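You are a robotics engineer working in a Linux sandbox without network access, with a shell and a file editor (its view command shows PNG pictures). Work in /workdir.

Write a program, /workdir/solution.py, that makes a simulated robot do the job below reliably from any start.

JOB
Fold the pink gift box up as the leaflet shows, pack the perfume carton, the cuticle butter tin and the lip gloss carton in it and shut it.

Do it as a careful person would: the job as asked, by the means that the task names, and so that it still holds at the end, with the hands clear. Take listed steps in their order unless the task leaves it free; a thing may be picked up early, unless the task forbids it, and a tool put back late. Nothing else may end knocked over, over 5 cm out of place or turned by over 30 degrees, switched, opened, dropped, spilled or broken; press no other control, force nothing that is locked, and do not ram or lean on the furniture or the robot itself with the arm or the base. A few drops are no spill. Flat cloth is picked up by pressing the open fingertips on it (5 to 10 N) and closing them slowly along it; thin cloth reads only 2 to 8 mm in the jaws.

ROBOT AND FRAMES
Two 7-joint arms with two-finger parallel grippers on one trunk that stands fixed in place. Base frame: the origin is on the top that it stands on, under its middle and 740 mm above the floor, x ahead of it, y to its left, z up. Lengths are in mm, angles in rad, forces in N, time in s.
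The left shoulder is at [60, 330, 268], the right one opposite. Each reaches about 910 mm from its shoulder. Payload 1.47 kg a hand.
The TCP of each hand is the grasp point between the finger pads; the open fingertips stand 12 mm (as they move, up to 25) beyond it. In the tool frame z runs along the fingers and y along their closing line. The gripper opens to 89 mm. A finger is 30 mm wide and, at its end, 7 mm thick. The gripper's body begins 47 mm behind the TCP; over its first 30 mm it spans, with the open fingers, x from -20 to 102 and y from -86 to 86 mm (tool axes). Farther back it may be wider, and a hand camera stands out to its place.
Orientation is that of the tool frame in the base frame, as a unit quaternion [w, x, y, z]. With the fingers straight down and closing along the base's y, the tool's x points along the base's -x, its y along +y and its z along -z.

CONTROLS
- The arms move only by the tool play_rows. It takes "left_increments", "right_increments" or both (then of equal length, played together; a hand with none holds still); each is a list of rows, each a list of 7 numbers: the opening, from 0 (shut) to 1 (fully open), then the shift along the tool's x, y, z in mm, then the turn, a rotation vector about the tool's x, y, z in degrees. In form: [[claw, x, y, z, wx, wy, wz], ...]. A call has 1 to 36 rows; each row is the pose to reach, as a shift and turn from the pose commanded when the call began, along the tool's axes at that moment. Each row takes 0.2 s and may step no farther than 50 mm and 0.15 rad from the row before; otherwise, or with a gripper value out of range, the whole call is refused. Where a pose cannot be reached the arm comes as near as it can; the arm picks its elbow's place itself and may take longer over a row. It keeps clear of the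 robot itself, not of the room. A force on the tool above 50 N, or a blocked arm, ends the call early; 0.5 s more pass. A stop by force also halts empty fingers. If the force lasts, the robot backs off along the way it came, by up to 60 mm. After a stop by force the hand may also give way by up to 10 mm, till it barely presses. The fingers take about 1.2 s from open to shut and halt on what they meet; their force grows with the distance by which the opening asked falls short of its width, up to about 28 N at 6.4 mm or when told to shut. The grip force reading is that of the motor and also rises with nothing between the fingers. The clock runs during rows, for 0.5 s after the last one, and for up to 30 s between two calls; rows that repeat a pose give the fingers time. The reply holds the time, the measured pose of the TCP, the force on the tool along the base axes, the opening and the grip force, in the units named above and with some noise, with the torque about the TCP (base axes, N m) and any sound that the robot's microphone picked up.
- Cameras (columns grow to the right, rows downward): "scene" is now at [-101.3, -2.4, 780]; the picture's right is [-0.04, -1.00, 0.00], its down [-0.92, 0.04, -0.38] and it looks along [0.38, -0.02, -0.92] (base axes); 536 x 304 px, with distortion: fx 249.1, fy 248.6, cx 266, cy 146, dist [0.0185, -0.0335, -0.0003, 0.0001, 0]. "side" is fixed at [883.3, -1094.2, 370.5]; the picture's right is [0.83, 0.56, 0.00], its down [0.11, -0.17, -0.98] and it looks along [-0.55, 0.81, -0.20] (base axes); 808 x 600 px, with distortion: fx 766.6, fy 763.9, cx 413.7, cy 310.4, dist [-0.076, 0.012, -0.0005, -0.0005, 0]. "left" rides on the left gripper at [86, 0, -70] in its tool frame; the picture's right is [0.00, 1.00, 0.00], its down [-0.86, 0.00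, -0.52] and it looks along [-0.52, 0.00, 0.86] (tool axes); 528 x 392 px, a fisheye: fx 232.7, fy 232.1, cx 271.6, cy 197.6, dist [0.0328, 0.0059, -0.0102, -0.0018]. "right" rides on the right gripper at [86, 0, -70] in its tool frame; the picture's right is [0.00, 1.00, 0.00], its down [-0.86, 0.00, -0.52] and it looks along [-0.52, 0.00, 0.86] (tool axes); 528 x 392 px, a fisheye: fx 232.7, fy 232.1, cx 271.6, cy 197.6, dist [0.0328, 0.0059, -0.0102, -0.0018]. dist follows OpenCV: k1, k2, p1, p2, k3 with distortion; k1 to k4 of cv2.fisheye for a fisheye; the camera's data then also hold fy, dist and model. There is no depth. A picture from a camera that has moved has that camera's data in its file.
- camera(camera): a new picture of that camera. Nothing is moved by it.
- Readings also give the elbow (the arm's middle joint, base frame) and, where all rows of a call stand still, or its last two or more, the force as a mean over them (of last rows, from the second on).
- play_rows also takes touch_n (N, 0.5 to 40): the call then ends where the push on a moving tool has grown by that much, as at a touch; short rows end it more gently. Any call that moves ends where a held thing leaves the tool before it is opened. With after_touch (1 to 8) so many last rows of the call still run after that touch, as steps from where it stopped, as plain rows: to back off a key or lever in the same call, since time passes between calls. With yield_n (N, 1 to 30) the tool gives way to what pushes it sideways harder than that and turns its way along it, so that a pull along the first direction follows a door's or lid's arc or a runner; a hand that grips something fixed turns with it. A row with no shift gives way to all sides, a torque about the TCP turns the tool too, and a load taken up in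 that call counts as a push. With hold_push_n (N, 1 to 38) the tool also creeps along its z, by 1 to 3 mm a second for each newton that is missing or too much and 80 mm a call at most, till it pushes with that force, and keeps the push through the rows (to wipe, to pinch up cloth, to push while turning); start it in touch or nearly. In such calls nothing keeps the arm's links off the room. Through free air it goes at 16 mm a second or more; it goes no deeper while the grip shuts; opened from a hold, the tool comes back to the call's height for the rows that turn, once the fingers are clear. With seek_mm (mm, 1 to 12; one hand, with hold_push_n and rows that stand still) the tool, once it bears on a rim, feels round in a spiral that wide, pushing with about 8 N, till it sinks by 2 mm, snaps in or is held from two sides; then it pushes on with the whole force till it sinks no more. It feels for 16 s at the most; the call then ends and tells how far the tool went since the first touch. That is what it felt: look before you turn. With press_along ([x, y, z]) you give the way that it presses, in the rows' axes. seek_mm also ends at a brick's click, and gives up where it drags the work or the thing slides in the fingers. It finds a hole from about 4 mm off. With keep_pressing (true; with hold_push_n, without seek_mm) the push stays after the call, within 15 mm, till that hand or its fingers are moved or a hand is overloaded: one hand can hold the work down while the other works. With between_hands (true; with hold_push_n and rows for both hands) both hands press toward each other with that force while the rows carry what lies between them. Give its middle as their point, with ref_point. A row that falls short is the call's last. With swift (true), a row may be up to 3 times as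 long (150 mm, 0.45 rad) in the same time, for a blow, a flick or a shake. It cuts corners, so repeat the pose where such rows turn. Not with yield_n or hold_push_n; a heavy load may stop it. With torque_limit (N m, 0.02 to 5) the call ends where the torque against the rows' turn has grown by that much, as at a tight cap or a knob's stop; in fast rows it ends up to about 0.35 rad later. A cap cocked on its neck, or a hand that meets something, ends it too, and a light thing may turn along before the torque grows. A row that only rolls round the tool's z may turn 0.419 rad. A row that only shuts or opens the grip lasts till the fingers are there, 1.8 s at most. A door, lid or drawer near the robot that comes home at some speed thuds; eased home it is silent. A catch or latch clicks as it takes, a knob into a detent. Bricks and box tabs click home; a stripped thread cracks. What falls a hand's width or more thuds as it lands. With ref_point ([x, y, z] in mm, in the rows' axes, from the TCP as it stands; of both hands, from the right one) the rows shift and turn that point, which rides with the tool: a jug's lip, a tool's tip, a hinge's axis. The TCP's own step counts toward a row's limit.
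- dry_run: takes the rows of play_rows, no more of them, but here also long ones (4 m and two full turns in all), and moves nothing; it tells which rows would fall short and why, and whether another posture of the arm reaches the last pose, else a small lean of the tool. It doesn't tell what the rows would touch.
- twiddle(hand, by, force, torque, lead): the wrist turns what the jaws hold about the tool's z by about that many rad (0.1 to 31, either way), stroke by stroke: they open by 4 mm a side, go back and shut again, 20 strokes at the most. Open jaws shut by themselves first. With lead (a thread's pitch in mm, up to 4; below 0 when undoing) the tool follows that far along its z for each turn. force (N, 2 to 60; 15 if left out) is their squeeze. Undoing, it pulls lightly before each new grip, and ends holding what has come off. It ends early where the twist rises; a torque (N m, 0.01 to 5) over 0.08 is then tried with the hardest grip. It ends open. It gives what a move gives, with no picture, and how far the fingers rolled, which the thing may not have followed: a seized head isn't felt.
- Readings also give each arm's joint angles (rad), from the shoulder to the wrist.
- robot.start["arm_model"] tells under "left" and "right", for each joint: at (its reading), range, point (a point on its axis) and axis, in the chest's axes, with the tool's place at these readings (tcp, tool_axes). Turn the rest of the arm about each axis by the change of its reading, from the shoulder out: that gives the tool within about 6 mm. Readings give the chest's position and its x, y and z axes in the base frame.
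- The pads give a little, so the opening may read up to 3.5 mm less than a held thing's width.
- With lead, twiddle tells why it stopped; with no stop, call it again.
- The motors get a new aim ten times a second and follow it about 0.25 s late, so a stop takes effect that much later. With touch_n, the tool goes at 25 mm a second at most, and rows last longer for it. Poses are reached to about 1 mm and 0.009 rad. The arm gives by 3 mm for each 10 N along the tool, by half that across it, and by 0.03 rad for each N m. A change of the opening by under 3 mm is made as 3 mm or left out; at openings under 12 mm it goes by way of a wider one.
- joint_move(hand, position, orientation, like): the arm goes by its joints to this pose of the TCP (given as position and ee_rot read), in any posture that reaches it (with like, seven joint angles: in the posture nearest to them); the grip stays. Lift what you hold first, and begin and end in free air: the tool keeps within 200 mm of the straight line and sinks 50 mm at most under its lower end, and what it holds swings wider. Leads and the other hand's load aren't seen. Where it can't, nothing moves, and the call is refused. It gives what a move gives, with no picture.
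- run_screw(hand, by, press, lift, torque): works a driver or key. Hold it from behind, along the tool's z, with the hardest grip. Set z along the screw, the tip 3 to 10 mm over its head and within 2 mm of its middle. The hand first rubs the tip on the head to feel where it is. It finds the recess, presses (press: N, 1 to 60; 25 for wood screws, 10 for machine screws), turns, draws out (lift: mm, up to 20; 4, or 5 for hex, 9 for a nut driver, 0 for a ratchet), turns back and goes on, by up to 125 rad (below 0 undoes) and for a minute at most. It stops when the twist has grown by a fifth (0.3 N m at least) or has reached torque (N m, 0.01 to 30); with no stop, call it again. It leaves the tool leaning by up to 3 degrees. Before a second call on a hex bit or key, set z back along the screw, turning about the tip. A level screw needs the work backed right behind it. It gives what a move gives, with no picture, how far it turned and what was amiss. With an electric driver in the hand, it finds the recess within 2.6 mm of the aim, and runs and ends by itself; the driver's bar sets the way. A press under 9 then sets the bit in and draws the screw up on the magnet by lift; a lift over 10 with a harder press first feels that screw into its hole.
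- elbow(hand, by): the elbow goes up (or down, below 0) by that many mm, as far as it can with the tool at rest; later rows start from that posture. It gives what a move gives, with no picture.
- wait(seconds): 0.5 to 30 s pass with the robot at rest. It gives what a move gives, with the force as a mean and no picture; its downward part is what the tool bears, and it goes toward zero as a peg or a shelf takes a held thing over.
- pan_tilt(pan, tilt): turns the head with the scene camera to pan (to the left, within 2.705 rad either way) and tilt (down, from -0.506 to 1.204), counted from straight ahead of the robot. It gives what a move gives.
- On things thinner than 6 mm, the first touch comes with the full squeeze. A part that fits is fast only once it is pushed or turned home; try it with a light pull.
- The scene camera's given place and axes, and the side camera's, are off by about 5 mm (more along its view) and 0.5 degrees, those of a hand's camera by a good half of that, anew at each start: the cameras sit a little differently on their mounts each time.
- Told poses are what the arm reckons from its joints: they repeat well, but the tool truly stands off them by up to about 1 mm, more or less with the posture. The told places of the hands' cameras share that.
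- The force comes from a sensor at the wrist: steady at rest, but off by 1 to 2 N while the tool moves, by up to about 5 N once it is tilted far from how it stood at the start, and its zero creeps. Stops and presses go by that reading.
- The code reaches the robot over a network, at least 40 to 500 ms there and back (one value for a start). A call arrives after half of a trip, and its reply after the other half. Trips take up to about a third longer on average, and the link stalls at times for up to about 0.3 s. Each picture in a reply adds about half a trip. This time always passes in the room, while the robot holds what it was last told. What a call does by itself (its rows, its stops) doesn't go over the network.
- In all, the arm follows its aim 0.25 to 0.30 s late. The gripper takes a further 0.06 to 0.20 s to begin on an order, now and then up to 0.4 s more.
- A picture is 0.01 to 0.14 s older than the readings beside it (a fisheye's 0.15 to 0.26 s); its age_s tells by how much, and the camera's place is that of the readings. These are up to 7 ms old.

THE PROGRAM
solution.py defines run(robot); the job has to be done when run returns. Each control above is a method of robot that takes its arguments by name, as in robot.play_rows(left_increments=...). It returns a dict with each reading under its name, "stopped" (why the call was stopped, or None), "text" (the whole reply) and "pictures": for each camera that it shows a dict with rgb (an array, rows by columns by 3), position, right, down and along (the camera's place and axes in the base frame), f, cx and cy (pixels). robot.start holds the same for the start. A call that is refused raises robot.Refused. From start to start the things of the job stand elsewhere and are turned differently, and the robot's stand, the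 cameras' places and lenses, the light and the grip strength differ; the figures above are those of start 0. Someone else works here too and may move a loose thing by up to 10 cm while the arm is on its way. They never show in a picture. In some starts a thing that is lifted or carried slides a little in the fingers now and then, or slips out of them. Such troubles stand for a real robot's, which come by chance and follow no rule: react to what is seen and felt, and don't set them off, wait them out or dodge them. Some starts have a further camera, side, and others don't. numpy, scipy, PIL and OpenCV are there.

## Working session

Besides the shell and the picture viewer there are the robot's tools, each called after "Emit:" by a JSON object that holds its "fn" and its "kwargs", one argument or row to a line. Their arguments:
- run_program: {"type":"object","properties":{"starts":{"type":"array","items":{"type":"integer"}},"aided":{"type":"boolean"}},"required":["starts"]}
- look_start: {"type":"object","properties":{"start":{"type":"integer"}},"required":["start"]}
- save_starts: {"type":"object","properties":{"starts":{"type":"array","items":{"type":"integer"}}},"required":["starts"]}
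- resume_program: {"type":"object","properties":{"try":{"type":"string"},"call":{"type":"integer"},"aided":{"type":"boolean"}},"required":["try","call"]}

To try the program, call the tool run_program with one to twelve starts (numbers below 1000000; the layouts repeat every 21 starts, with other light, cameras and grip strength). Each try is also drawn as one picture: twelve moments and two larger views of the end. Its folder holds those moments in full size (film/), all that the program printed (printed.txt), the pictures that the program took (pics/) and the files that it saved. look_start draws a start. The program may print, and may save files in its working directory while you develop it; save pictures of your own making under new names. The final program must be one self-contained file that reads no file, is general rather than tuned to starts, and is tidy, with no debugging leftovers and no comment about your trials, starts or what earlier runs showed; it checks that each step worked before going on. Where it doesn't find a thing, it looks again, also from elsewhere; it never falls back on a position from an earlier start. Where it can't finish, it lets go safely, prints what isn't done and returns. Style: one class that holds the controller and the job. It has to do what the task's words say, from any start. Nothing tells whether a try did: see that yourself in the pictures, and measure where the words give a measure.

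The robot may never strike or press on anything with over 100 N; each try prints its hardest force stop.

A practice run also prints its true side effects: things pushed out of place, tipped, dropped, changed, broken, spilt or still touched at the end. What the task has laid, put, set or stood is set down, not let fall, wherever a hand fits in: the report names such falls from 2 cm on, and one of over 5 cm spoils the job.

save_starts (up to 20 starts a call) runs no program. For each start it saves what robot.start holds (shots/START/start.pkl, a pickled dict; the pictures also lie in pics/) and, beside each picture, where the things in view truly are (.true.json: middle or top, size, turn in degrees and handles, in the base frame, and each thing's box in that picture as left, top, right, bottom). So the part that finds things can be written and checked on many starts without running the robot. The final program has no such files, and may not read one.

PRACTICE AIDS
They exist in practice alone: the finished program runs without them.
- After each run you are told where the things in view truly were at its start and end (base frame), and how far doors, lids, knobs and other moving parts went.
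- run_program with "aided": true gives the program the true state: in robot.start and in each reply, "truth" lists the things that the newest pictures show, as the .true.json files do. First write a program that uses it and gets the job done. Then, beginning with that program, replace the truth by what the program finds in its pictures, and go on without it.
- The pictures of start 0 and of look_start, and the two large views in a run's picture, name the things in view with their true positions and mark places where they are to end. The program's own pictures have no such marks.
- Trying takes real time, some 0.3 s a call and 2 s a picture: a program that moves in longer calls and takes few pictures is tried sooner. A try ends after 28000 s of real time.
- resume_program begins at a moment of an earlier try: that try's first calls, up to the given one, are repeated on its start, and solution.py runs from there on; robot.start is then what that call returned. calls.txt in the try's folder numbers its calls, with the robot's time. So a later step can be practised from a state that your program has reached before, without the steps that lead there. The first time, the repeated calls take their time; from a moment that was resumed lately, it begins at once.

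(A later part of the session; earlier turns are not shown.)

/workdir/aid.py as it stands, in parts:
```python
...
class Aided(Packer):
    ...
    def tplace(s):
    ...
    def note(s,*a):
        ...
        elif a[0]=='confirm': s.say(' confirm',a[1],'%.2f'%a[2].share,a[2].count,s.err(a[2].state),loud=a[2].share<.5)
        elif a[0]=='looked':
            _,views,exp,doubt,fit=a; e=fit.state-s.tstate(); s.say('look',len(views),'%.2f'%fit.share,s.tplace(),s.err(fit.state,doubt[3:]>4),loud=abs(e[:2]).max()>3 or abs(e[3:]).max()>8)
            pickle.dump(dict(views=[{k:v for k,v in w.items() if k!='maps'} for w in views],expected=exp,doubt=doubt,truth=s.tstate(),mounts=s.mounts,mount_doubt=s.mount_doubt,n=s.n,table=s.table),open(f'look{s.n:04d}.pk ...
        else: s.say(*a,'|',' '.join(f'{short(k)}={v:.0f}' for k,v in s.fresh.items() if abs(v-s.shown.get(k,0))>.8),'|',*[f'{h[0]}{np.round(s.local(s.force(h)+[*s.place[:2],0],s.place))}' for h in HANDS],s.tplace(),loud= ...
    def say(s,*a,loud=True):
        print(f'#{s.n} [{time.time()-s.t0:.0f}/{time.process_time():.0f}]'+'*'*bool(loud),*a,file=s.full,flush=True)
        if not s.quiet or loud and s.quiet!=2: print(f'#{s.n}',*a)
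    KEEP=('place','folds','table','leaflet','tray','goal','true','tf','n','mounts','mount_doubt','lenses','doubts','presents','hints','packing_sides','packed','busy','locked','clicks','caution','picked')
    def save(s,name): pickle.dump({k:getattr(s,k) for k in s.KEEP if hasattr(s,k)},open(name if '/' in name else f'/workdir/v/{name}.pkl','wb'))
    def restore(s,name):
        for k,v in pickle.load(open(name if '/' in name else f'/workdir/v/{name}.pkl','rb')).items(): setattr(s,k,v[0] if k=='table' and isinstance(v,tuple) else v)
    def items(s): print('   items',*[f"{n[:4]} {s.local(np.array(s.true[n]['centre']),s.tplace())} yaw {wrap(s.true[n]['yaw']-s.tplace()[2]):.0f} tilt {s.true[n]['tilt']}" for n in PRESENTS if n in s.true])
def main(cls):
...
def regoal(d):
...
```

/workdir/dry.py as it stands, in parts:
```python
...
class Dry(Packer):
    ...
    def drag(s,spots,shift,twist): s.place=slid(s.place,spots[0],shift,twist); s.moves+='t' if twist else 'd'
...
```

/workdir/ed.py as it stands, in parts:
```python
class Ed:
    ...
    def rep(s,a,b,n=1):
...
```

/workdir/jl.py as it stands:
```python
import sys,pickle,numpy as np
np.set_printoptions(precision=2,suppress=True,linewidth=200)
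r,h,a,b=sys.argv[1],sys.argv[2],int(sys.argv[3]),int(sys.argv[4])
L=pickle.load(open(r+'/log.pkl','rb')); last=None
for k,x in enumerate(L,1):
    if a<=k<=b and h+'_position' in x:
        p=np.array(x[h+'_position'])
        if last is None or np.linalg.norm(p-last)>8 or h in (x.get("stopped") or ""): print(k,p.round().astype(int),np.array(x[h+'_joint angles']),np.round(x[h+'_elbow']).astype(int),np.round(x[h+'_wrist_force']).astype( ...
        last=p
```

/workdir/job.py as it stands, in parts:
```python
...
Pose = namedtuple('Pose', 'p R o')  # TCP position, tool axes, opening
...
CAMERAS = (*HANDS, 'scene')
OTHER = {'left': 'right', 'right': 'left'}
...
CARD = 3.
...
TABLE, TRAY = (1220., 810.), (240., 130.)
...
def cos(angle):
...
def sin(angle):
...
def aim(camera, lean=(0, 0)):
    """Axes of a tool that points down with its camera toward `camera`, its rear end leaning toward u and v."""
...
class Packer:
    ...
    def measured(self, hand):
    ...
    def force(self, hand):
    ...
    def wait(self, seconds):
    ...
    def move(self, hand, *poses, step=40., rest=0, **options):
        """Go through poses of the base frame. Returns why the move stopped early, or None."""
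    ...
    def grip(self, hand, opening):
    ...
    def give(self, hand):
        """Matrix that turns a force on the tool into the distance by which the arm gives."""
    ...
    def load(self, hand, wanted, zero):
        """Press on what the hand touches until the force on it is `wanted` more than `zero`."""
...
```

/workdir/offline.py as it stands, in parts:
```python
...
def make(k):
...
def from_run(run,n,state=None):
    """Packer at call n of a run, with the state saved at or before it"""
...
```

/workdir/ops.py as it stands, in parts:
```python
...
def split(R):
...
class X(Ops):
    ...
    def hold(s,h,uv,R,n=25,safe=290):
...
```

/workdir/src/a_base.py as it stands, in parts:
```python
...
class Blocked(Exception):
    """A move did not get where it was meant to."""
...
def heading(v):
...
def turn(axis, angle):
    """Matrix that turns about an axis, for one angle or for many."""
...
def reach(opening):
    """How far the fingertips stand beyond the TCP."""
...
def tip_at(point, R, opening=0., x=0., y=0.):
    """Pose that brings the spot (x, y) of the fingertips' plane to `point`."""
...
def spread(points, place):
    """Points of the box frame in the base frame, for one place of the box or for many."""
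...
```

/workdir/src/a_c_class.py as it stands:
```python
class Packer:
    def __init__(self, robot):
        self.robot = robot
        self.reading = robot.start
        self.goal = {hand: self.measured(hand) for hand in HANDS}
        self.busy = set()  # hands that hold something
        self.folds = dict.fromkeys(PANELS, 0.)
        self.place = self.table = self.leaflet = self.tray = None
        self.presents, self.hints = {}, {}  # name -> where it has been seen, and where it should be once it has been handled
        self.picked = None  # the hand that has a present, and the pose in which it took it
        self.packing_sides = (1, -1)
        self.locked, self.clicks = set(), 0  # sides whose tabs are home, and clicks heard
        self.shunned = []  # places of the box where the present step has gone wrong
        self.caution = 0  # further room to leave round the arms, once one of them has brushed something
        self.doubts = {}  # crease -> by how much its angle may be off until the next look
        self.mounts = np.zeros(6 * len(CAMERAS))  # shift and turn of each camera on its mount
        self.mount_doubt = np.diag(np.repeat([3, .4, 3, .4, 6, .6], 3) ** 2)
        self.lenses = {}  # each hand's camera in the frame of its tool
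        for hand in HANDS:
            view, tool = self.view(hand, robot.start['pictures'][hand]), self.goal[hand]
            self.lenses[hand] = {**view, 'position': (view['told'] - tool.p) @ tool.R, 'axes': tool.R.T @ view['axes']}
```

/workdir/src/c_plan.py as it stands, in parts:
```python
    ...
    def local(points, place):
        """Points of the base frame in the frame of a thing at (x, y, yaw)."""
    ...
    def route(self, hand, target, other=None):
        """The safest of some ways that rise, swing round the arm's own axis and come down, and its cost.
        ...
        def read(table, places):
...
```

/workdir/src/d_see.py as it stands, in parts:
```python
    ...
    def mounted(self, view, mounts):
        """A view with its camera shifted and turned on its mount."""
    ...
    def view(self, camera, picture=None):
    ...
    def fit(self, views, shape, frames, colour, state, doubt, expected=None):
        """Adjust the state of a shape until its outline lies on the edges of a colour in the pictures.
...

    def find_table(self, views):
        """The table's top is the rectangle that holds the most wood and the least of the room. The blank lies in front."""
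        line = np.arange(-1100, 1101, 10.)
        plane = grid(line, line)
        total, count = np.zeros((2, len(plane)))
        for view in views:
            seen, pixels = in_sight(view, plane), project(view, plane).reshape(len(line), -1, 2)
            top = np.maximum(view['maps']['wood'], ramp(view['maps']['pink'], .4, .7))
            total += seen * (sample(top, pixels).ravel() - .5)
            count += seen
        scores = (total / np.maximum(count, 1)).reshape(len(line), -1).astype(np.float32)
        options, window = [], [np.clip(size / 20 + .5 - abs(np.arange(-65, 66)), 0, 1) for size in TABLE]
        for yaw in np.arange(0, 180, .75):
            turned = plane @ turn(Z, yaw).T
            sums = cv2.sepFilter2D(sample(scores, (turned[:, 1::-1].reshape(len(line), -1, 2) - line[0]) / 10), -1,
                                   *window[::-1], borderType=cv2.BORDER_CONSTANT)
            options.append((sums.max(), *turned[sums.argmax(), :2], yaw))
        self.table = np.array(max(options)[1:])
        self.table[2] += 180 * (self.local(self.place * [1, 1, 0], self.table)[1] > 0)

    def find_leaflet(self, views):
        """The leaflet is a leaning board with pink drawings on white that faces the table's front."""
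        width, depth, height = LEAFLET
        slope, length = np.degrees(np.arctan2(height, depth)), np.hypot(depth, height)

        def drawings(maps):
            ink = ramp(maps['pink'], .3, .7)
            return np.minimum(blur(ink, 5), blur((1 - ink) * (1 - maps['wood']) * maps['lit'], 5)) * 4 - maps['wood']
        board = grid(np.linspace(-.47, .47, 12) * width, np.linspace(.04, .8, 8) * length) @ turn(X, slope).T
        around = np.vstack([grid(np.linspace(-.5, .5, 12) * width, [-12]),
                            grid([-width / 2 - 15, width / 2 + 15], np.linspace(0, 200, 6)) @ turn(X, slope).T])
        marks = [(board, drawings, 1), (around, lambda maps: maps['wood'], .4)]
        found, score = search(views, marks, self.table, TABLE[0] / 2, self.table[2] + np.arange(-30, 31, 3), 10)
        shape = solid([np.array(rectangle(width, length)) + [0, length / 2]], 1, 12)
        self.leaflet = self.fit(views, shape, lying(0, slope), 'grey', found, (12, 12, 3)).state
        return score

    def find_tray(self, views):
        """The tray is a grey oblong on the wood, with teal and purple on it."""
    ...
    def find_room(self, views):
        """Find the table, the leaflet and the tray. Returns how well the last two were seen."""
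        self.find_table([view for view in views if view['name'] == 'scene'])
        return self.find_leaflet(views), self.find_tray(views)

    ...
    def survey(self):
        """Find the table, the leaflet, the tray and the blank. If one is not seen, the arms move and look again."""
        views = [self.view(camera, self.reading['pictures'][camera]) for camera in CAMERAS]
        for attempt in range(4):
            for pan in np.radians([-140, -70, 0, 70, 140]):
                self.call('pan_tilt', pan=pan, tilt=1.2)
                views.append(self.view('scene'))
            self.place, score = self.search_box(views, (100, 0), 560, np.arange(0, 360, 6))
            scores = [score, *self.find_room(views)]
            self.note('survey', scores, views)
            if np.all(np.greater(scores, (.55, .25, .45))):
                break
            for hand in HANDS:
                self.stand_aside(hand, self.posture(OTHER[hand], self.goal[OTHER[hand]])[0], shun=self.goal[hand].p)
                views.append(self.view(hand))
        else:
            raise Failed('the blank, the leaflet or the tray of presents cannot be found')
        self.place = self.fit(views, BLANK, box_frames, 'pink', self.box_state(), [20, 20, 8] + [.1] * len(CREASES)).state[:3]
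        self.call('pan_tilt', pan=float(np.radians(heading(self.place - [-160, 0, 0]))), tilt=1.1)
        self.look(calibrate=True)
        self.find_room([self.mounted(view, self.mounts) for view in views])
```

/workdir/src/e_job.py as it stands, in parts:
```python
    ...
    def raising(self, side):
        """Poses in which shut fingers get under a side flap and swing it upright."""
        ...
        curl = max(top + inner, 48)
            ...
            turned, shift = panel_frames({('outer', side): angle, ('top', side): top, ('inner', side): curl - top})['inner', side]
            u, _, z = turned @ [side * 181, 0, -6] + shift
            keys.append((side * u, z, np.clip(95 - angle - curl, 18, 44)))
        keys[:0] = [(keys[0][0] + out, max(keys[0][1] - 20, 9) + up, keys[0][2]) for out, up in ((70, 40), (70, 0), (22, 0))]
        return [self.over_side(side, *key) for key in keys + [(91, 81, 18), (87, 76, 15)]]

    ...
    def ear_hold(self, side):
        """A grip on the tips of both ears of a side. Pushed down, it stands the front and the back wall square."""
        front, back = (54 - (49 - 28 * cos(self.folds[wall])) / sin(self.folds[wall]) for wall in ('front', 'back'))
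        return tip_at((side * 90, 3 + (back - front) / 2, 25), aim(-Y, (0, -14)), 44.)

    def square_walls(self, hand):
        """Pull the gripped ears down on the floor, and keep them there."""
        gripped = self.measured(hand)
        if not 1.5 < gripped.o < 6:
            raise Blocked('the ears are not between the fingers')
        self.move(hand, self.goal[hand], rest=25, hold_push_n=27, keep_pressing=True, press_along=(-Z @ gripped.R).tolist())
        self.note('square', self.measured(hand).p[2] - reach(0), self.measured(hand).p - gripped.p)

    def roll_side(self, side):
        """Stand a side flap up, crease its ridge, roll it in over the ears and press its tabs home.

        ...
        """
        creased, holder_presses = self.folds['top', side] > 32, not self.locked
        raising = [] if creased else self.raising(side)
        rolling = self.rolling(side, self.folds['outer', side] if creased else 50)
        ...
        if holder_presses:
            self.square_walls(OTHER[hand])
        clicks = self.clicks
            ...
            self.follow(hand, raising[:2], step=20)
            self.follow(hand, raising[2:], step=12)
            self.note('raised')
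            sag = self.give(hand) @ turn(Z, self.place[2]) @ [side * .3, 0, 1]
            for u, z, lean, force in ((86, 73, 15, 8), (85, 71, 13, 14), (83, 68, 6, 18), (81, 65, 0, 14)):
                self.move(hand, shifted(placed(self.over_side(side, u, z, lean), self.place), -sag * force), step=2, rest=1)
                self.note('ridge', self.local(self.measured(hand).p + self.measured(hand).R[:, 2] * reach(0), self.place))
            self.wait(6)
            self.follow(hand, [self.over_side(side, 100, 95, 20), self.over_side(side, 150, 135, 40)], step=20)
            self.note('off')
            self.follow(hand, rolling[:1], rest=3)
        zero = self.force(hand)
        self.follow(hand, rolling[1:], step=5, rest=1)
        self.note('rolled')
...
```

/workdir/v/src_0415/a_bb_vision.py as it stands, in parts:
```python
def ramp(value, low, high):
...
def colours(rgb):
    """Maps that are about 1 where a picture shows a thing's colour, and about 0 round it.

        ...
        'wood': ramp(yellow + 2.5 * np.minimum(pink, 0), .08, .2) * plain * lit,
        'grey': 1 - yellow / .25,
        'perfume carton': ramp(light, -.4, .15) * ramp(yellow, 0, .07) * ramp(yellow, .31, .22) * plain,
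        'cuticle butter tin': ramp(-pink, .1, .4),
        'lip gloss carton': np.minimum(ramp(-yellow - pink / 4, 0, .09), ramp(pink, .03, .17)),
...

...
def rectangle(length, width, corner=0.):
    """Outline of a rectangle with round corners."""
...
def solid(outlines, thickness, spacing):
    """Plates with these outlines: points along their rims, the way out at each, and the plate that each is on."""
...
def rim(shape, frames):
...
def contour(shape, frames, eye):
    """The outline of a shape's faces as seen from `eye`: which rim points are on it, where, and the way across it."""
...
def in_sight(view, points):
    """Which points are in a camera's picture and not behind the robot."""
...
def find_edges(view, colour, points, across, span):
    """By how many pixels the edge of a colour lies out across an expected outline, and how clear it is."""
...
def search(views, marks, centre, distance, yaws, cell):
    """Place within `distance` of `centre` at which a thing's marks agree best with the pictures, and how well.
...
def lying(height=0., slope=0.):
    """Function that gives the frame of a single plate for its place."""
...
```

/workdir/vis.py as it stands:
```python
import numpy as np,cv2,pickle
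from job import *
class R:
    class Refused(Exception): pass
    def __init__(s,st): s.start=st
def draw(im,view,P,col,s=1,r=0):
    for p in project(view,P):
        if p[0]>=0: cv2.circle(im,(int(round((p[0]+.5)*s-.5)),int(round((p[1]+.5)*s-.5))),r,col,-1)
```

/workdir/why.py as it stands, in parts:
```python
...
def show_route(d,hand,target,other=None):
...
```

View /workdir/v/a.png

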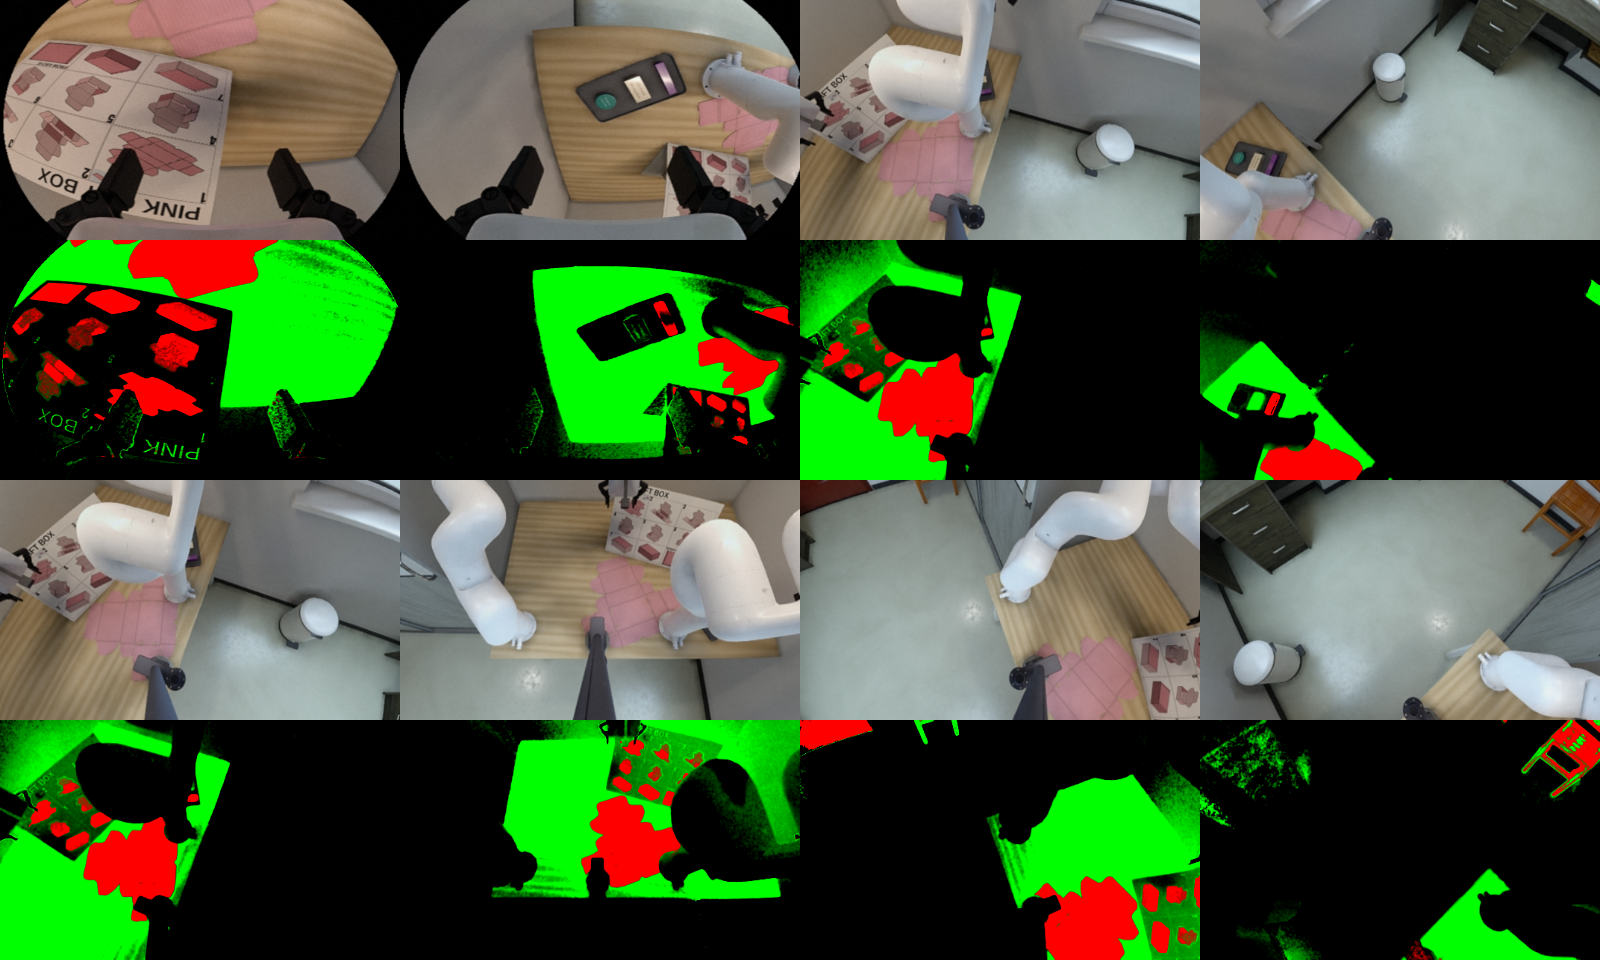

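```bash
cd /workdir && cp -r src v/src_0550 && python - <<'E'
from ed import Ed
with Ed('src/a_bb_vision.py') as rep:
    rep("""        'grey': 1 - yellow / .25,
""","""        'grey': 1 - yellow / .25,
        'table': np.maximum(np.clip(yellow / max(np.median(yellow[wooden]), .25), 0, 1) * plain, ramp(pink, .1, .18)) * lit,
""")
s=open('src/d_see.py').read()
a=s.index('    def find_table'); b=s.index('    def find_leaflet')
s=s[:a]+'''    def find_table(self, views):
        """The table's top is an oblong with wood just inside its edges and none just outside. The blank lies in front."""
        shape = solid([rectangle(*TABLE)], 1, 25)
        marks = [(shape.points * [1, 1, 0] - way * 28 * shape.outs, lambda maps, way=way: way * (2 * maps['table'] - 1), 1)
                 for way in (1, -1)]
        found, score = search(views, marks, self.place, 560, np.arange(0, 180, 1.5), 16)
        self.table = self.fit(views, shape, lying(-1), 'table', found, (20, 20, 2)).state
        self.table[2] += 180 * (self.local(self.place * [1, 1, 0], self.table)[1] > 0)
        return score

'''+s[b:]
s=s.replace('''        """Find the table, the leaflet and the tray. Returns how well the last two were seen."""
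        self.find_table([view for view in views if view['name'] == 'scene'])
        return self.find_leaflet(views), self.find_tray(views)''','''        """Find the table, the leaflet and the tray. Returns how well each was seen."""
        return self.find_table(views), self.find_leaflet(views), self.find_tray(views)''')
s=s.replace("(.55, .25, .45)","(.55, .4, .25, .45)")
open('src/d_see.py','w').write(s)
E
python build.py; cat > tt.py <<'E'
import sys,time,glob
from offline import *
from vis import draw
np.set_printoptions(precision=1,suppress=True)
ims=[]
for f in sorted(glob.glob('runs/07[2-9]_start*/surveyviews.pkl')+glob.glob('runs/0[89]*_start*/surveyviews.pkl')):
    s=int(f.split('start')[1].split('/')[0].split('_')[0]); d=make(min(s%21,19)); V=pickle.load(open(f,'rb'))
    for v in V: v['maps']=colours(v['rgb'])
    st=pickle.load(open(sorted(glob.glob(f[:-15]+'at*.pkl'))[0],'rb')); d.mounts,d.mount_doubt,d.place=st['mounts'],st['mount_doubt'],st['place']
    V=[d.mounted(v,d.mounts) for v in V]; old=d.table.copy(); t=time.time(); sc=d.find_table(V); t=time.time()-t
    sh=solid([rectangle(*TABLE)],1,25); fr=lying(-1)(d.table); res=[[] for _ in range(4)]
    for v in V:
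        on,p,ac=contour(sh,fr,v['position']); ok=in_sight(v,p)
        if not ok.any(): continue
        off,cl=find_edges(v,'table',p[ok],ac[ok],6); px=np.linalg.norm(p[ok]-v['position'],axis=1)/v['f']; o=sh.outs[on][ok]; w=o@turn(Z,d.table[2]).T
        for a,c,oo,ww,aa in zip(off*px,cl,o,w,ac[ok]):
            if c>.5: res[int(round(heading(oo)/90))%4].append(a/max(ww@aa,.3))
    print(s,'%.2f %.1fs'%(sc,t),d.table,old,[(len(r),round(float(np.median(r)))) if r else None for r in res],np.round(d.find_room(V),2),d.leaflet)
    row=[]
    for v in (V[1],V[5]):
        im=v['rgb'][:,:,::-1].copy(); draw(im,v,rim(sh,fr),(0,0,255),r=1); row.append(cv2.resize(im,(400,260)))
    ims.append(np.hstack(row))
ims=ims[-8:]
cv2.imwrite('v/a.png',np.vstack([np.hstack(ims[i:i+2]) for i in range(0,len(ims)-1,2)]))
E
python tt.py
```

```text
21 1.28 0.3s [ -43.9 -131.4   90.9] [ -63.4 -128.4   88.5] [(74, 10), (124, 9), (54, 18), (210, 12)] [1.3 1.2 1. ] [ -96.5 -180.7   83.8]
24 1.07 0.3s [ 338.6 -163.8  270.3] [ 340. -160.  270.] [(39, 7), (62, 14), (60, 3), (138, 0)] [1.1 1.1 1.3] [ 387.3 -170.7  271. ]
27 1.29 0.3s [-55.4   8.2  44.4] [-49.4   7.7  44.2] [(96, -7), (145, 1), (79, -6), (150, 0)] [1.3 1.1 0.7] [-90.6  28.   44.7]
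28 1.03 0.2s [ 289.9 -212.6  270.2] [ 290. -235.  270.] [(40, 11), (70, 9), (62, 1), (137, 1)] [1.  1.1 1.2] [ 345.4 -297.9  267.2]
29 1.16 0.2s [-98.5 116.7  90.6] [-105.4  136.    92.2] [(73, 7), (133, 5), (57, 7), (117, 9)] [1.2 1.2 0.9] [-134.4   96.7   88.2]
31 1.31 0.3s [-57.5   8.5  44.2] [-56.6  14.1  45. ] [(97, 4), (132, 4), (77, 1), (155, -1)] [1.3 1.1 0.9] [-98.1  30.1  49.9]
33 1.03 0.3s [ 337.6 -166.4  269.8] [ 337.7 -174.4  269.2] [(27, 7), (55, 11), (32, 5), (148, -4)] [1.  0.8 0.6] [ 371.6 -236.9  252. ]
36 1.22 0.3s [ -46.  -129.5   91.1] [ -30. -140.   90.] [(60, 0), (129, 4), (88, -2), (160, 3)] [1.2 1.1 0.7] [ -98.7 -118.4   97.1]
```

View /workdir/v/a.png

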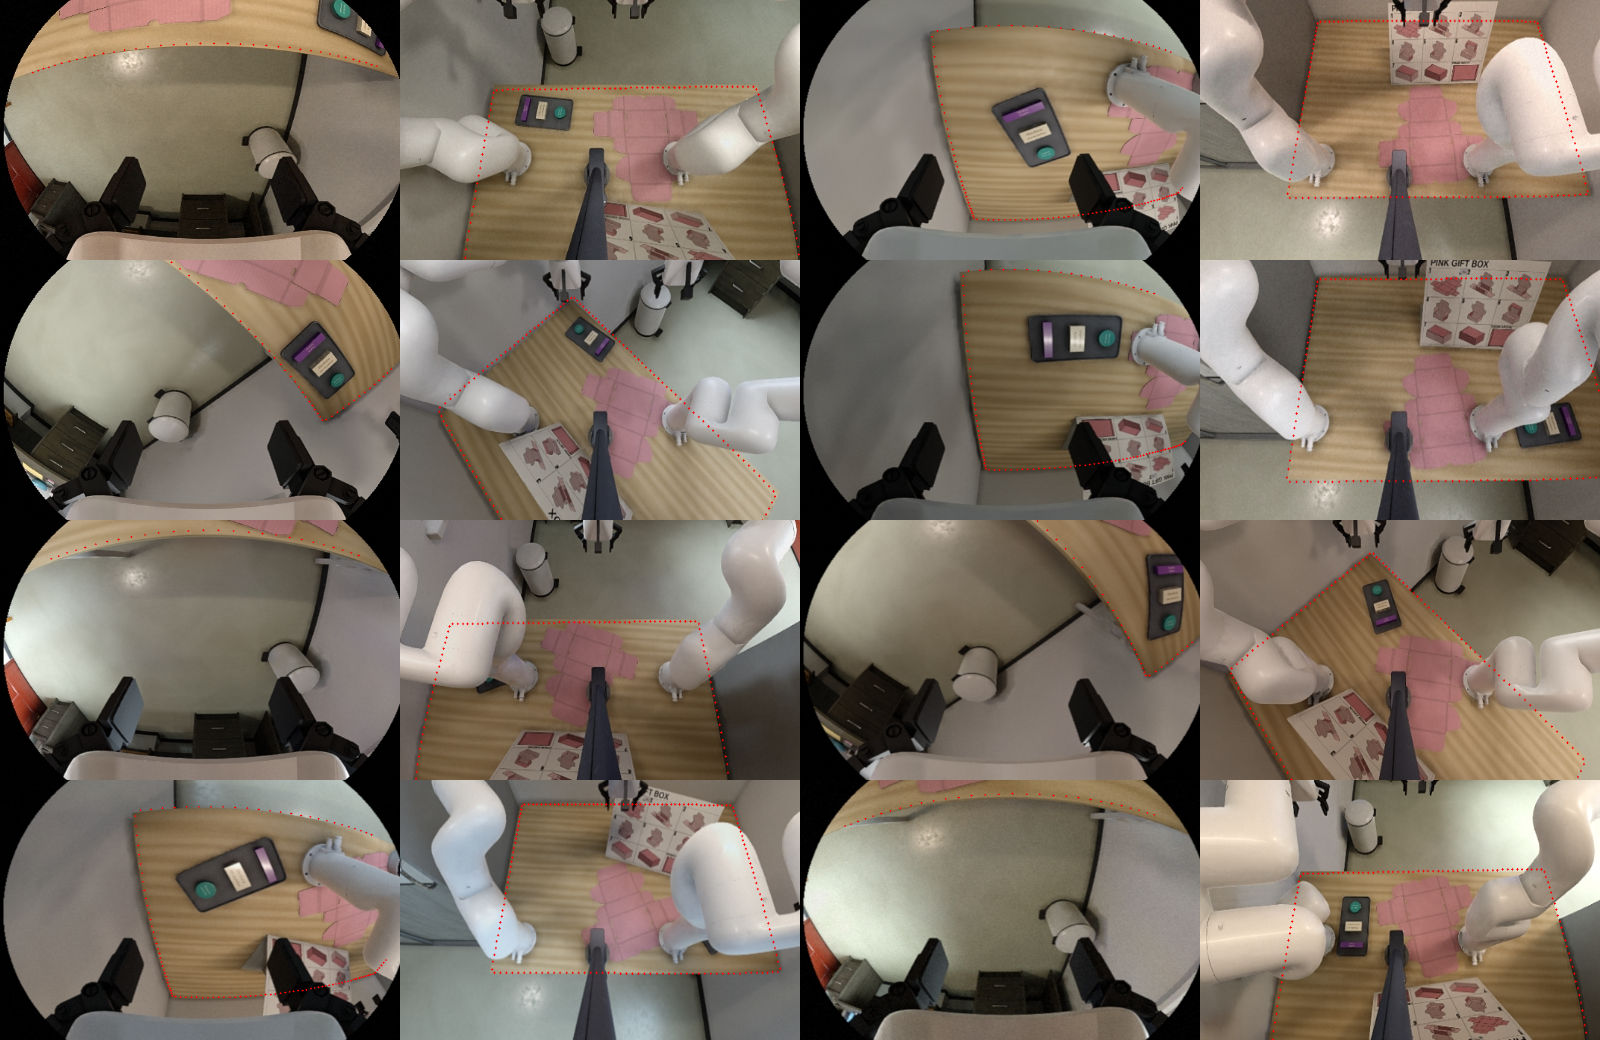

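```bash
cd /workdir && cat mkenv.py; cat > reenv.py <<'E'
import glob
from offline import *
np.set_printoptions(precision=0,suppress=True)
E=pickle.load(open('v/env.pkl','rb')); S={int(f.split('start')[1].split('/')[0])%21:f for f in sorted(glob.glob('runs/072_start*/surveyviews.pkl'))}
for k in range(20):
    d=make(k); old=d.table.copy()
    if k in S:
        V=pickle.load(open(S[k],'rb'))
        for v in V: v['maps']=colours(v['rgb'])
    else: V=[d.view(c,d.reading['pictures'][c]) for c in CAMERAS]
    sc=d.find_table(V); print(k,'%.2f'%sc,d.table,old,end=' | ' if k%2==0 else '\n'); E[k]['table']=(d.table,TABLE)
pickle.dump(E,open('v/env.pkl','wb'))
E
python reenv.py
```

```text
from pv import *
np.set_printoptions(precision=0,suppress=True,linewidth=200)
E={}
for k in range(20):
    d=Off(R(pickle.load(open(f'/workdir/shots/{k}/start.pkl','rb')))); T=truth(k)
    b=T.get('pink gift box'); d.place=np.array([*b['centre'][:2],b['yaw']],float) if b else ENV[k]['place']
    fs=sorted(glob.glob(f'runs/*_start{k}/surveyviews.pkl'))
    if fs:
        V=pickle.load(open(fs[-1],'rb'))
        for v in V: v['maps']=colours(v['rgb'])
    else: V=[d.view(c,d.reading['pictures'][c]) for c in CAMERAS]
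    d.find_room(V)
    if 'present tray' in T: t=T['present tray']; d.tray=np.array([*t['centre'][:2],t['yaw']+90.])
    E[k]=dict(place=d.place,table=(d.table,TABLE),leaflet=d.leaflet,tray=d.tray); print(k,bool(fs),d.table,d.leaflet,d.tray,d.place,'leaf in table',d.local(d.leaflet*[1,1,0],d.table)[:2],'box',d.local(d.place*[1,1,0],d.table)[:2],'robot',d.local(np.zeros(3),d.table)[:2])
pickle.dump(E,open('v/env.pkl','wb'))
0 1.27 [ -46. -133.   90.] [ -63. -128.   88.] | 1 0.68 [ -41. -128.   90.] [ -60. -130.   90.]
2 0.97 [ 332. -167.  270.] [ 340. -170.  270.] | 3 1.07 [ 337. -166.  270.] [ 340. -160.  270.]
4 0.96 [ 335. -166.  270.] [ 340. -180.  270.] | 5 0.66 [ -42. -128.   90.] [ -50. -130.   90.]
6 1.29 [-57.   8.  45.] [-49.   8.  44.] | 7 1.01 [ 288. -215.  270.] [ 290. -235.  270.]
8 1.16 [-97. 116.  90.] [-105.  136.   92.] | 9 0.75 [19. 76. 45.] [-1. 85. 46.]
10 1.31 [-58.   9.  45.] [-57.  14.  45.] | 11 0.92 [ 336. -172.  270.] [ 340. -170.  270.]
12 1.00 [ 337. -167.  270.] [ 338. -174.  269.] | 13 0.53 [-90. -79.  90.] [ -90. -110.   90.]
14 1.08 [ 343. -169.  270.] [ 340. -160.  270.] | 15 1.23 [ -48. -132.   90.] [ -30. -140.   90.]
16 0.99 [ 336. -170.  270.] [ 340. -160.  270.] | 17 0.78 [-93. 118.  90.] [-127.  123.   88.]
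18 0.66 [ 290. -223.  270.] [ 290. -230.  270.] | 19 0.87 [ 340. -166.  270.] [ 350. -175.  270.]
```

```bash
cd /workdir && (nohup python dry.py 2 3 4 11 > v/dry1.txt 2>&1 &) ; grep -E "route|square" runs/072_start24/full.txt | head; cat > t3.py <<'E'
from why import *
np.set_printoptions(precision=0,suppress=True,linewidth=200)
d=from_run('runs/072_start24',71)
print({h:d.goal[h].p for h in HANDS})
def tr(hand,pose,then=(),places=None):
    print(hand,pose.p); show_route(d,hand,pose,d.measured(OTHER[hand])); raise Stop
d.travel=tr
try: d.drag(np.array([[-114.,42,0]]),np.zeros(3),-37)
except Stop: pass
E
python t3.py
```

```text
#18 [47/9] square right [ 0.5 -0.2  0.   2.3  0.3  1.5  0.3] [0.428, -0.206, 0.077, 2.316, 0.222, 1.421, 0.428] |  | l[ 0. -0.  0.] r[ 0. -0. -0.] [  98. -140.  -87.]
#22 [59/12] square left [ 0.1  0.3  0.   1.2  0.2  1.6 -0.1] [0.276, 0.319, -0.017, 1.251, 0.002, 1.571, -0.003] |  | l[ 1. -0. -0.] r[ 0. -0.  0.] [  98. -140.  -87.]
#24 [63/13] square right [ 1.   0.3  0.   1.9 -0.1  1.5 -1.3] [0.899, 0.248, 0.026, 1.85, -0.058, 1.471, -1.349] |  | l[ 1. -0.  0.] r[-0.  0.  0.] [  98. -140.  -87.]
#28 [73/14] square right [1.  0.2 0.  1.9 0.1 1.4 1.7] [0.833, 0.229, 0.099, 1.88, 0.15, 1.424, 1.607] |  | l[ 1. -1. -0.] r[-0.  0. -0.] [  98. -140.  -87.]
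#42 [148/32] square right [ 1.1 -0.2  0.   2.7 -0.2  0.6 -0.6] [1.182, -0.131, -0.087, 2.69, -0.012, 0.583, -0.75] |  | l[ 0. -0.  0.] r[ 0. -1.  0.] [  47.  -66. -117.]
#52 [169/34] square right [ 1.1 -0.2  0.   2.7 -0.1  0.6 -0. ] [1.114, -0.155, 0.009, 2.714, 0.002, 0.583, -0.143] |  | l[ 1.  0. -0.] r[0. 0. 0.] [  43.   33. -151.]
#64 [195/36] square right [ 0.5 -1.   0.   2.6 -0.6  1.4  0.6] [0.668, -0.728, -0.349, 2.649, -0.248, 1.194, 0.234] |  | l[ 0.  0. -0.] r[1. 1. 0.] [ 98. 119. 173.]
#65 [196/36]* route left 16.7
#73 [226/48]* route left 59.0
#77 [250/60]* route left 58.9
{'left': array([533., 203., 430.]), 'right': array([221., 148., 207.])}
left [207.  63.  75.]
cost 100.56938815120101
p=[533. 203. 430.] strain=0.0 roll=0 wall=24 leaf=177 post=187 own=300 col=472 tray=729 cost=0.4 104
p=[533. 203. 430.] strain=0.0 roll=0 wall=24 leaf=177 post=187 own=300 col=472 tray=729 cost=0.4 104
p=[485. 178. 394.] strain=0.0 roll=8 wall=13 leaf=144 post=186 own=302 col=434 tray=683 cost=0.9 96
p=[449. 155. 359.] strain=0.0 roll=18 wall=-3 leaf=124 post=187 own=307 col=405 tray=638 cost=36.6 63
p=[428. 127. 323.] strain=0.0 roll=27 wall=-7 leaf=108 post=188 own=316 col=377 tray=593 cost=51.0 31
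p=[410.  98. 288.] strain=0.0 roll=36 wall=-2 leaf=97 post=190 own=311 col=349 tray=549 cost=30.7 3
p=[391.  71. 253.] strain=0.0 roll=45 wall=6 leaf=70 post=193 own=299 col=322 tray=507 cost=7.3 -30
p=[369.  45. 217.] strain=0.0 roll=54 wall=19 leaf=60 post=196 own=290 col=295 tray=466 cost=0.7 -61
p=[345.  21. 182.] strain=0.0 roll=63 wall=38 leaf=62 post=199 own=286 col=270 tray=430 cost=0.2 -77
p=[309.  12. 146.] strain=0.0 roll=72 wall=46 leaf=77 post=194 own=265 col=254 tray=408 cost=0.1 -55
p=[260.  28. 111.] strain=0.0 roll=81 wall=33 leaf=107 post=138 own=222 col=251 tray=413 cost=0.2 -36
p=[207.  63.  75.] strain=0.0 roll=90 wall=11 leaf=149 post=82 own=162 col=267 tray=443 cost=1.9 -26
p=[207.  63.  75.] strain=0.0 roll=90 wall=11 leaf=149 post=82 own=162 col=267 tray=443 cost=1.9 -26
p=[207.  63.  75.] strain=0.0 roll=90 wall=11 leaf=149 post=82 own=162 col=267 tray=443 cost=1.9 -26
```

```bash
cd /workdir && cat > t3.py <<'E'
from why import *
np.set_printoptions(precision=0,suppress=True,linewidth=200)
d=from_run('runs/072_start24',62)
print({h:d.goal[h].p for h in HANDS})
R0=d.route
def rt(hand,t,o=None):
    w,c=R0(hand,t,o); print('route',hand,t.p,o is not None,round(c,1)); return w,c
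d.route=rt
def fly(hand,route,cost):
    print('FLY',hand,route[-1].p,cost); d.goal[hand]=route[-1]; q=Rotation.from_matrix(route[-1].R).as_quat()
    d.reading={**d.reading,hand+'_position':route[-1].p,hand+'_ee_rot':[q[3],*q[:3]]}
    if hand=='left': d.route=R0; raise Stop
d.fly=fly
try: d.drag(np.array([[-114.,42,0]]),np.zeros(3),-37)
except Stop: pass
E
python t3.py; python jl.py runs/072_start24 right 60 72;  python jl.py runs/072_start24 left 60 72
```

```text
{'left': array([484.,  85., 430.]), 'right': array([246., 161., 207.])}
route left [134. -25.  75.] False 0.0
route right [ 330. -258.  430.] True 0.1
route right [ 398. -239.  430.] True 0.1
route right [ 340. -330.  220.] True 0.1
route right [ 340. -330.  290.] True 0.1
route right [ 340. -330.  360.] True 0.1
route right [ 410. -330.  290.] True 0.1
FLY right [ 330. -258.  430.] 0.06343659766604914
route left [134. -25.  75.] True 0.0
FLY left [134. -25.  75.] 0.035
60 [246 161 206] [ 1.28  0.26 -0.15  1.77  0.21  1.2   2.27] [ 104 -211  537] [-1  0  0] 
63 [ 329 -258  219] [ 1.23 -0.99 -0.76  2.61 -0.62  1.4   0.61] [  19 -553  461] [0 0 0] 
66 [ 331 -258  295] [ 0.67 -0.73 -0.3   2.44 -0.2   1.42  0.22] [ -54 -441  519] [0 0 0] 
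69 [221 147 205] [0.93 0.19 0.27 1.88 0.12 1.16 2.37] [ 112 -237  546] [ 0 -1  0] 
72 [ 303 -190  291] [ 0.8  -0.7  -0.2   2.45 -0.14  1.39  0.15] [ -37 -445  524] [-1  0  0] 
60 [484  85 431] [ 0.43  0.12  0.11  1.31 -0.01  1.71  0.01] [136 289 553] [0 0 0] 
67 [533 204 430] [ 0.27  0.11 -0.02  1.33  0.    1.7  -0.  ] [141 308 554] [0 0 0] 
```

```bash
cd /workdir && python - <<'E'
from ed import Ed
with Ed('src/e_job.py') as rep:
    rep("""            u, _, z = turned @ [side * 181, 0, -6] + shift
            keys.append((side * u, z, np.clip(95 - angle - curl, 18, 44)))
""","""            u, _, z = turned @ [side * np.interp(angle, (0, 26), (179, 171)), 0, -6] + shift
            keys.append((side * u, z, np.interp(angle, (40, 78), (44, 18))))
""")
    rep("""    def square_walls(self, hand):
        \"\"\"Pull the gripped ears down on the floor, and keep them there.\"\"\"
        gripped = self.measured(hand)
        if not 1.5 < gripped.o < 6:
            raise Blocked('the ears are not between the fingers')
        self.move(hand, self.goal[hand], rest=25,""","""    def square_walls(self, hand, side, hold):
        \"\"\"Swing the back wall upright by the gripped ear. Then grip the tips of both ears and keep them down on the floor.\"\"\"
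        hinge, swing = np.array([0, 54, CARD / 2]), turn(X, 89 - self.folds['back'])
        self.follow(hand, [Pose(hinge + swing @ (hold.p - hinge), swing @ hold.R, 0)], step=4, rest=3)
        self.note('nudged', self.measured(hand).o)
        self.grip(hand, hold.o)
        self.follow(hand, [tip_at((side * 90, 3.5, 25), aim(-Y, (0, -14)), hold.o)], rest=1)
        self.note('between')
        self.grip(hand, 0)
        gripped = self.measured(hand)
        if not 1.5 < gripped.o < 6:
            raise Blocked('the ears are not between the fingers')
        self.move(hand, self.goal[hand], rest=20,""")
    rep("""        \"\"\"A grip on the tips of both ears of a side. Pushed down, it stands the front and the back wall square.\"\"\"
        front, back = (54 - (49 - 28 * cos(self.folds[wall])) / sin(self.folds[wall]) for wall in ('front', 'back'))
        return tip_at((side * 90, 3 + (back - front) / 2, 25), aim(-Y, (0, -14)), 44.)
""","""        \"\"\"A grip on a back ear.\"\"\"
        lean = 90 - self.folds['back']
        return tip_at([side * 90, 54, CARD / 2] + turn(X, -lean) @ [0, -37, 24], aim(-Y, (0, lean - 22)), 44.)
""")
    rep("""        creased, holder_presses = self.folds['top', side] > 32, not self.locked
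""","""        creased, holder_presses = side in self.creased and self.folds['outer', side] > 30, not self.locked
""")
    rep("self.square_walls(OTHER[hand])","self.square_walls(OTHER[hand], -side, way['hold'])")
    rep("""            self.follow(hand, raising[2:], step=12)
            self.note('raised')
            sag = self.give(hand) @ turn(Z, self.place[2]) @ [side * .3, 0, 1]
""","""            zero, felt = self.force(hand), []
            self.follow(hand, raising[2:], step=12)
            self.note('raised')
            sag = self.give(hand) @ turn(Z, self.place[2]) @ [side * .3, 0, 1]
""")
    rep("""                self.note('ridge', self.local(self.measured(hand).p + self.measured(hand).R[:, 2] * reach(0), self.place))
            self.wait(6)
""","""                self.note('ridge', self.local(self.measured(hand).p + self.measured(hand).R[:, 2] * reach(0), self.place))
                felt.append(self.force(hand)[2] - zero[2])
            if max(felt) < 4:
                raise Blocked('the side flap did not come up')
            self.wait(6)
            self.creased.add(side)
""")
with Ed('src/a_c_class.py') as rep:
    rep("""        self.locked, self.clicks = set(), 0  # sides whose tabs are home, and clicks heard
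""","""        self.creased, self.locked = set(), set()  # sides whose ridge has been bent, and whose tabs are home
        self.clicks = 0
""")
with Ed('aid.py') as rep: rep("'locked',","'locked','creased',")
E
python build.py; cat > solution.py <<'E'
import sys; sys.path.insert(0,'/workdir')
from aid import *
@main(Aided)
def run(d):
    d.restore('/workdir/runs/072_start21/at0356.pkl'); regoal(d); d.n=356; d.quiet=True
    tp,fo=d.take_places,d.follow
    def take(*a):
        tp(*a); t=d.tplace(); d.place=np.r_[spread(np.array([[-4.,0,0]]),t)[0,:2],t[2]]
    d.take_places=take
    def follow(hand,poses,**o):
        if o.get('step')==12 and len(poses)>8:
            for p in poses: fo(hand,[p],**o); d.say('key',(p.p+p.R[:,2]*reach(0)).round(),*[round(d.tf[k,-1]) for k in ('outer','top','inner')],d.local(d.force(hand)+[*d.place[:2],0],d.place).round())
            return
        return fo(hand,poses,**o)
    d.follow=follow
    d.roll_side(-1)
E
cat v/dry1.txt
```

```text
(no output)
```

Emit:
{"fn": "resume_program", "kwargs": {
  "try": "072_start21",
  "call": 356,
  "aided": true
}}

```text
start 21: the program ran to its end; ended at 1099 s after 43 calls; force stops 0; side effects: gift right front ear is still touched; gift right back ear is still touched; picture: runs/073_start21/film.png
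truly, at the start (base frame, mm): pink gift box middle [195.0, -210.0, 2.0], turned 90.0 degrees; perfume carton middle [242.0, 240.0, 13.0], turned -6.0 degrees; pink gift box inside top [191.0, -210.0, 3.0], turned 90.0 degrees; cuticle butter tin middle [234.0, 160.0, 13.0], turned -6.0 degrees; lip gloss carton middle [249.0, 309.0, 13.0], turned -6.0 degrees; pink gift box right front ear middle [279.0, -96.0, 2.0], turned to -0.0 degrees (shut 90.0, open 0.0); pink gift box front wall middle [281.0, -210.0, 2.0], turned to 0.0 degrees (shut 90.0, open 0.0); present tray middle [241.0, 230.0, 5.0], turned -6.0 degrees; pink gift box right outer wall middle [195.0, -85.0, 2.0], turned to -0.0 degrees (shut 90.0, open 0.0); pink gift box right wall top middle [194.0, -51.0, 2.0], turned to 0.0 degrees (shut 90.0, open 0.0); pink gift box left front ear middle [280.0, -324.0, 2.0], turned to -0.0 degrees (shut 90.0, open 0.0); pink gift box right inner wall middle [194.0, -16.0, 2.0], turned to 0.0 degrees (shut 90.0, open 0.0); pink gift box left outer wall middle [196.0, -335.0, 2.0], turned to -0.0 degrees (shut 90.0, open 0.0); pink gift box right back ear middle [111.0, -97.0, 2.0], turned to 0.0 degrees (shut 90.0, open 0.0); pink gift box back wall middle [110.0, -211.0, 2.0], turned to -0.0 degrees (shut 90.0, open 0.0)
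truly, at the end (base frame, mm): pink gift box middle [258.0, -145.0, 2.0], turned 89.0 degrees; perfume carton middle [242.0, 240.0, 13.0], turned -6.0 degrees; pink gift box inside top [254.0, -145.0, 3.0], turned 89.0 degrees; cuticle butter tin middle [234.0, 160.0, 13.0], turned -6.0 degrees; lip gloss carton middle [249.0, 309.0, 13.0], turned -6.0 degrees; pink gift box right front ear middle [288.0, -56.0, 31.0], turned to 91.1 degrees (shut 90.0, open 0.0); pink gift box right back ear middle [231.0, -55.0, 31.0], turned to 91.0 degrees (shut 90.0, open 0.0); pink gift box right outer wall middle [260.0, -20.0, 2.0], turned to 0.9 degrees (shut 90.0, open 0.0); pink gift box left front ear middle [285.0, -239.0, 31.0], turned to 80.2 degrees (shut 90.0, open 0.0); pink gift box left back ear middle [227.0, -238.0, 31.0], turned to 80.5 degrees (shut 90.0, open 0.0); pink gift box left lid wing middle [207.0, -249.0, 117.0], turned to 0.3 degrees (shut 90.0, open 0.0); pink gift box right wall top middle [261.0, 15.0, 2.0], turned to 0.0 degrees (shut 90.0, open 0.0); pink gift box left outer wall middle [256.0, -270.0, 2.0], turned to -0.2 degrees (shut 90.0, open 0.0); pink gift box right lid wing middle [211.0, -38.0, 117.0], turned to 0.2 degrees (shut 90.0, open 0.0); pink gift box front wall middle [310.0, -145.0, 33.0], turned to 92.6 degrees (shut 90.0, open 0.0); pink gift box lid middle [209.0, -144.0, 117.0], turned to 0.0 degrees (shut 90.0, open 0.0)
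truly, parts that move: pink gift box right front ear turns from 90 (shut) to 0 (open) degrees: -0 at the start, -10.8 to 142.4 on the way, 91.1 at the end; pink gift box front wall turns from 90 (shut) to 0 (open) degrees: 0 at the start, 0 to 140.2 on the way, 92.6 at the end; pink gift box right outer wall turns from 90 (shut) to 0 (open) degrees: -0 at the start, -0 to 2.6 on the way, 0.9 at the end; pink gift box right wall top turns from 90 (shut) to 0 (open) degrees: 0 at the start, 0 to 0.2 on the way, 0 at the end; pink gift box left front ear turns from 90 (shut) to 0 (open) degrees: -0 at the start, -10.8 to 135.7 on the way, 80.2 at the end; pink gift box right inner wall turns from 90 (shut) to 0 (open) degrees: 0 at the start, 0 to 0 on the way, -0 at the end; pink gift box left outer wall turns from 90 (shut) to 0 (open) degrees: -0 at the start, -0.2 to 14.4 on the way, -0.2 at the end; pink gift box right back ear turns from 90 (shut) to 0 (open) degrees: 0 at the start, -0.9 to 139.4 on the way, 91 at the end
#386 key [-201.  -10.    9.] 1 4 35 [-1. -1.  0.]
#387 key [-179.  -10.   12.] 1 12 54 [-3. -1.  0.]
#388 key [-172.  -10.   26.] 4 16 62 [-3. -2. -2.]
#389 key [-164.  -10.   40.] 12 22 63 [-4. -2. -2.]
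#390 key [-154.  -10.   54.] 9 25 77 [-2. -2. -0.]
#391 key [-141.  -10.   66.] 5 24 88 [-2. -1. -1.]
#392 key [-126.  -10.   75.] 14 26 90 [-3. -2. -2.]
#393 key [-109.  -10.   81.] 0 26 45 [ 0. -1.  0.]
#394 key [-91. -10.  81.] 0 26 45 [ 0. -1.  0.]
#395 key [-87. -10.  76.] 0 26 45 [ 0. -1.  0.]
BLOCKED 399 the side flap did not come up [[1.06, 0.31, -0.06, 2.24, 0.33, 0.74, 0.73], [-0.14, -0.49, 0.61, 2.86, 0.44, 0.93, 0.1]]
         ~^^^    d.roll_side(-1)  File "/workdir/job.py", line 1500, in roll_sidejob.Blocked: the side flap did not come up
```

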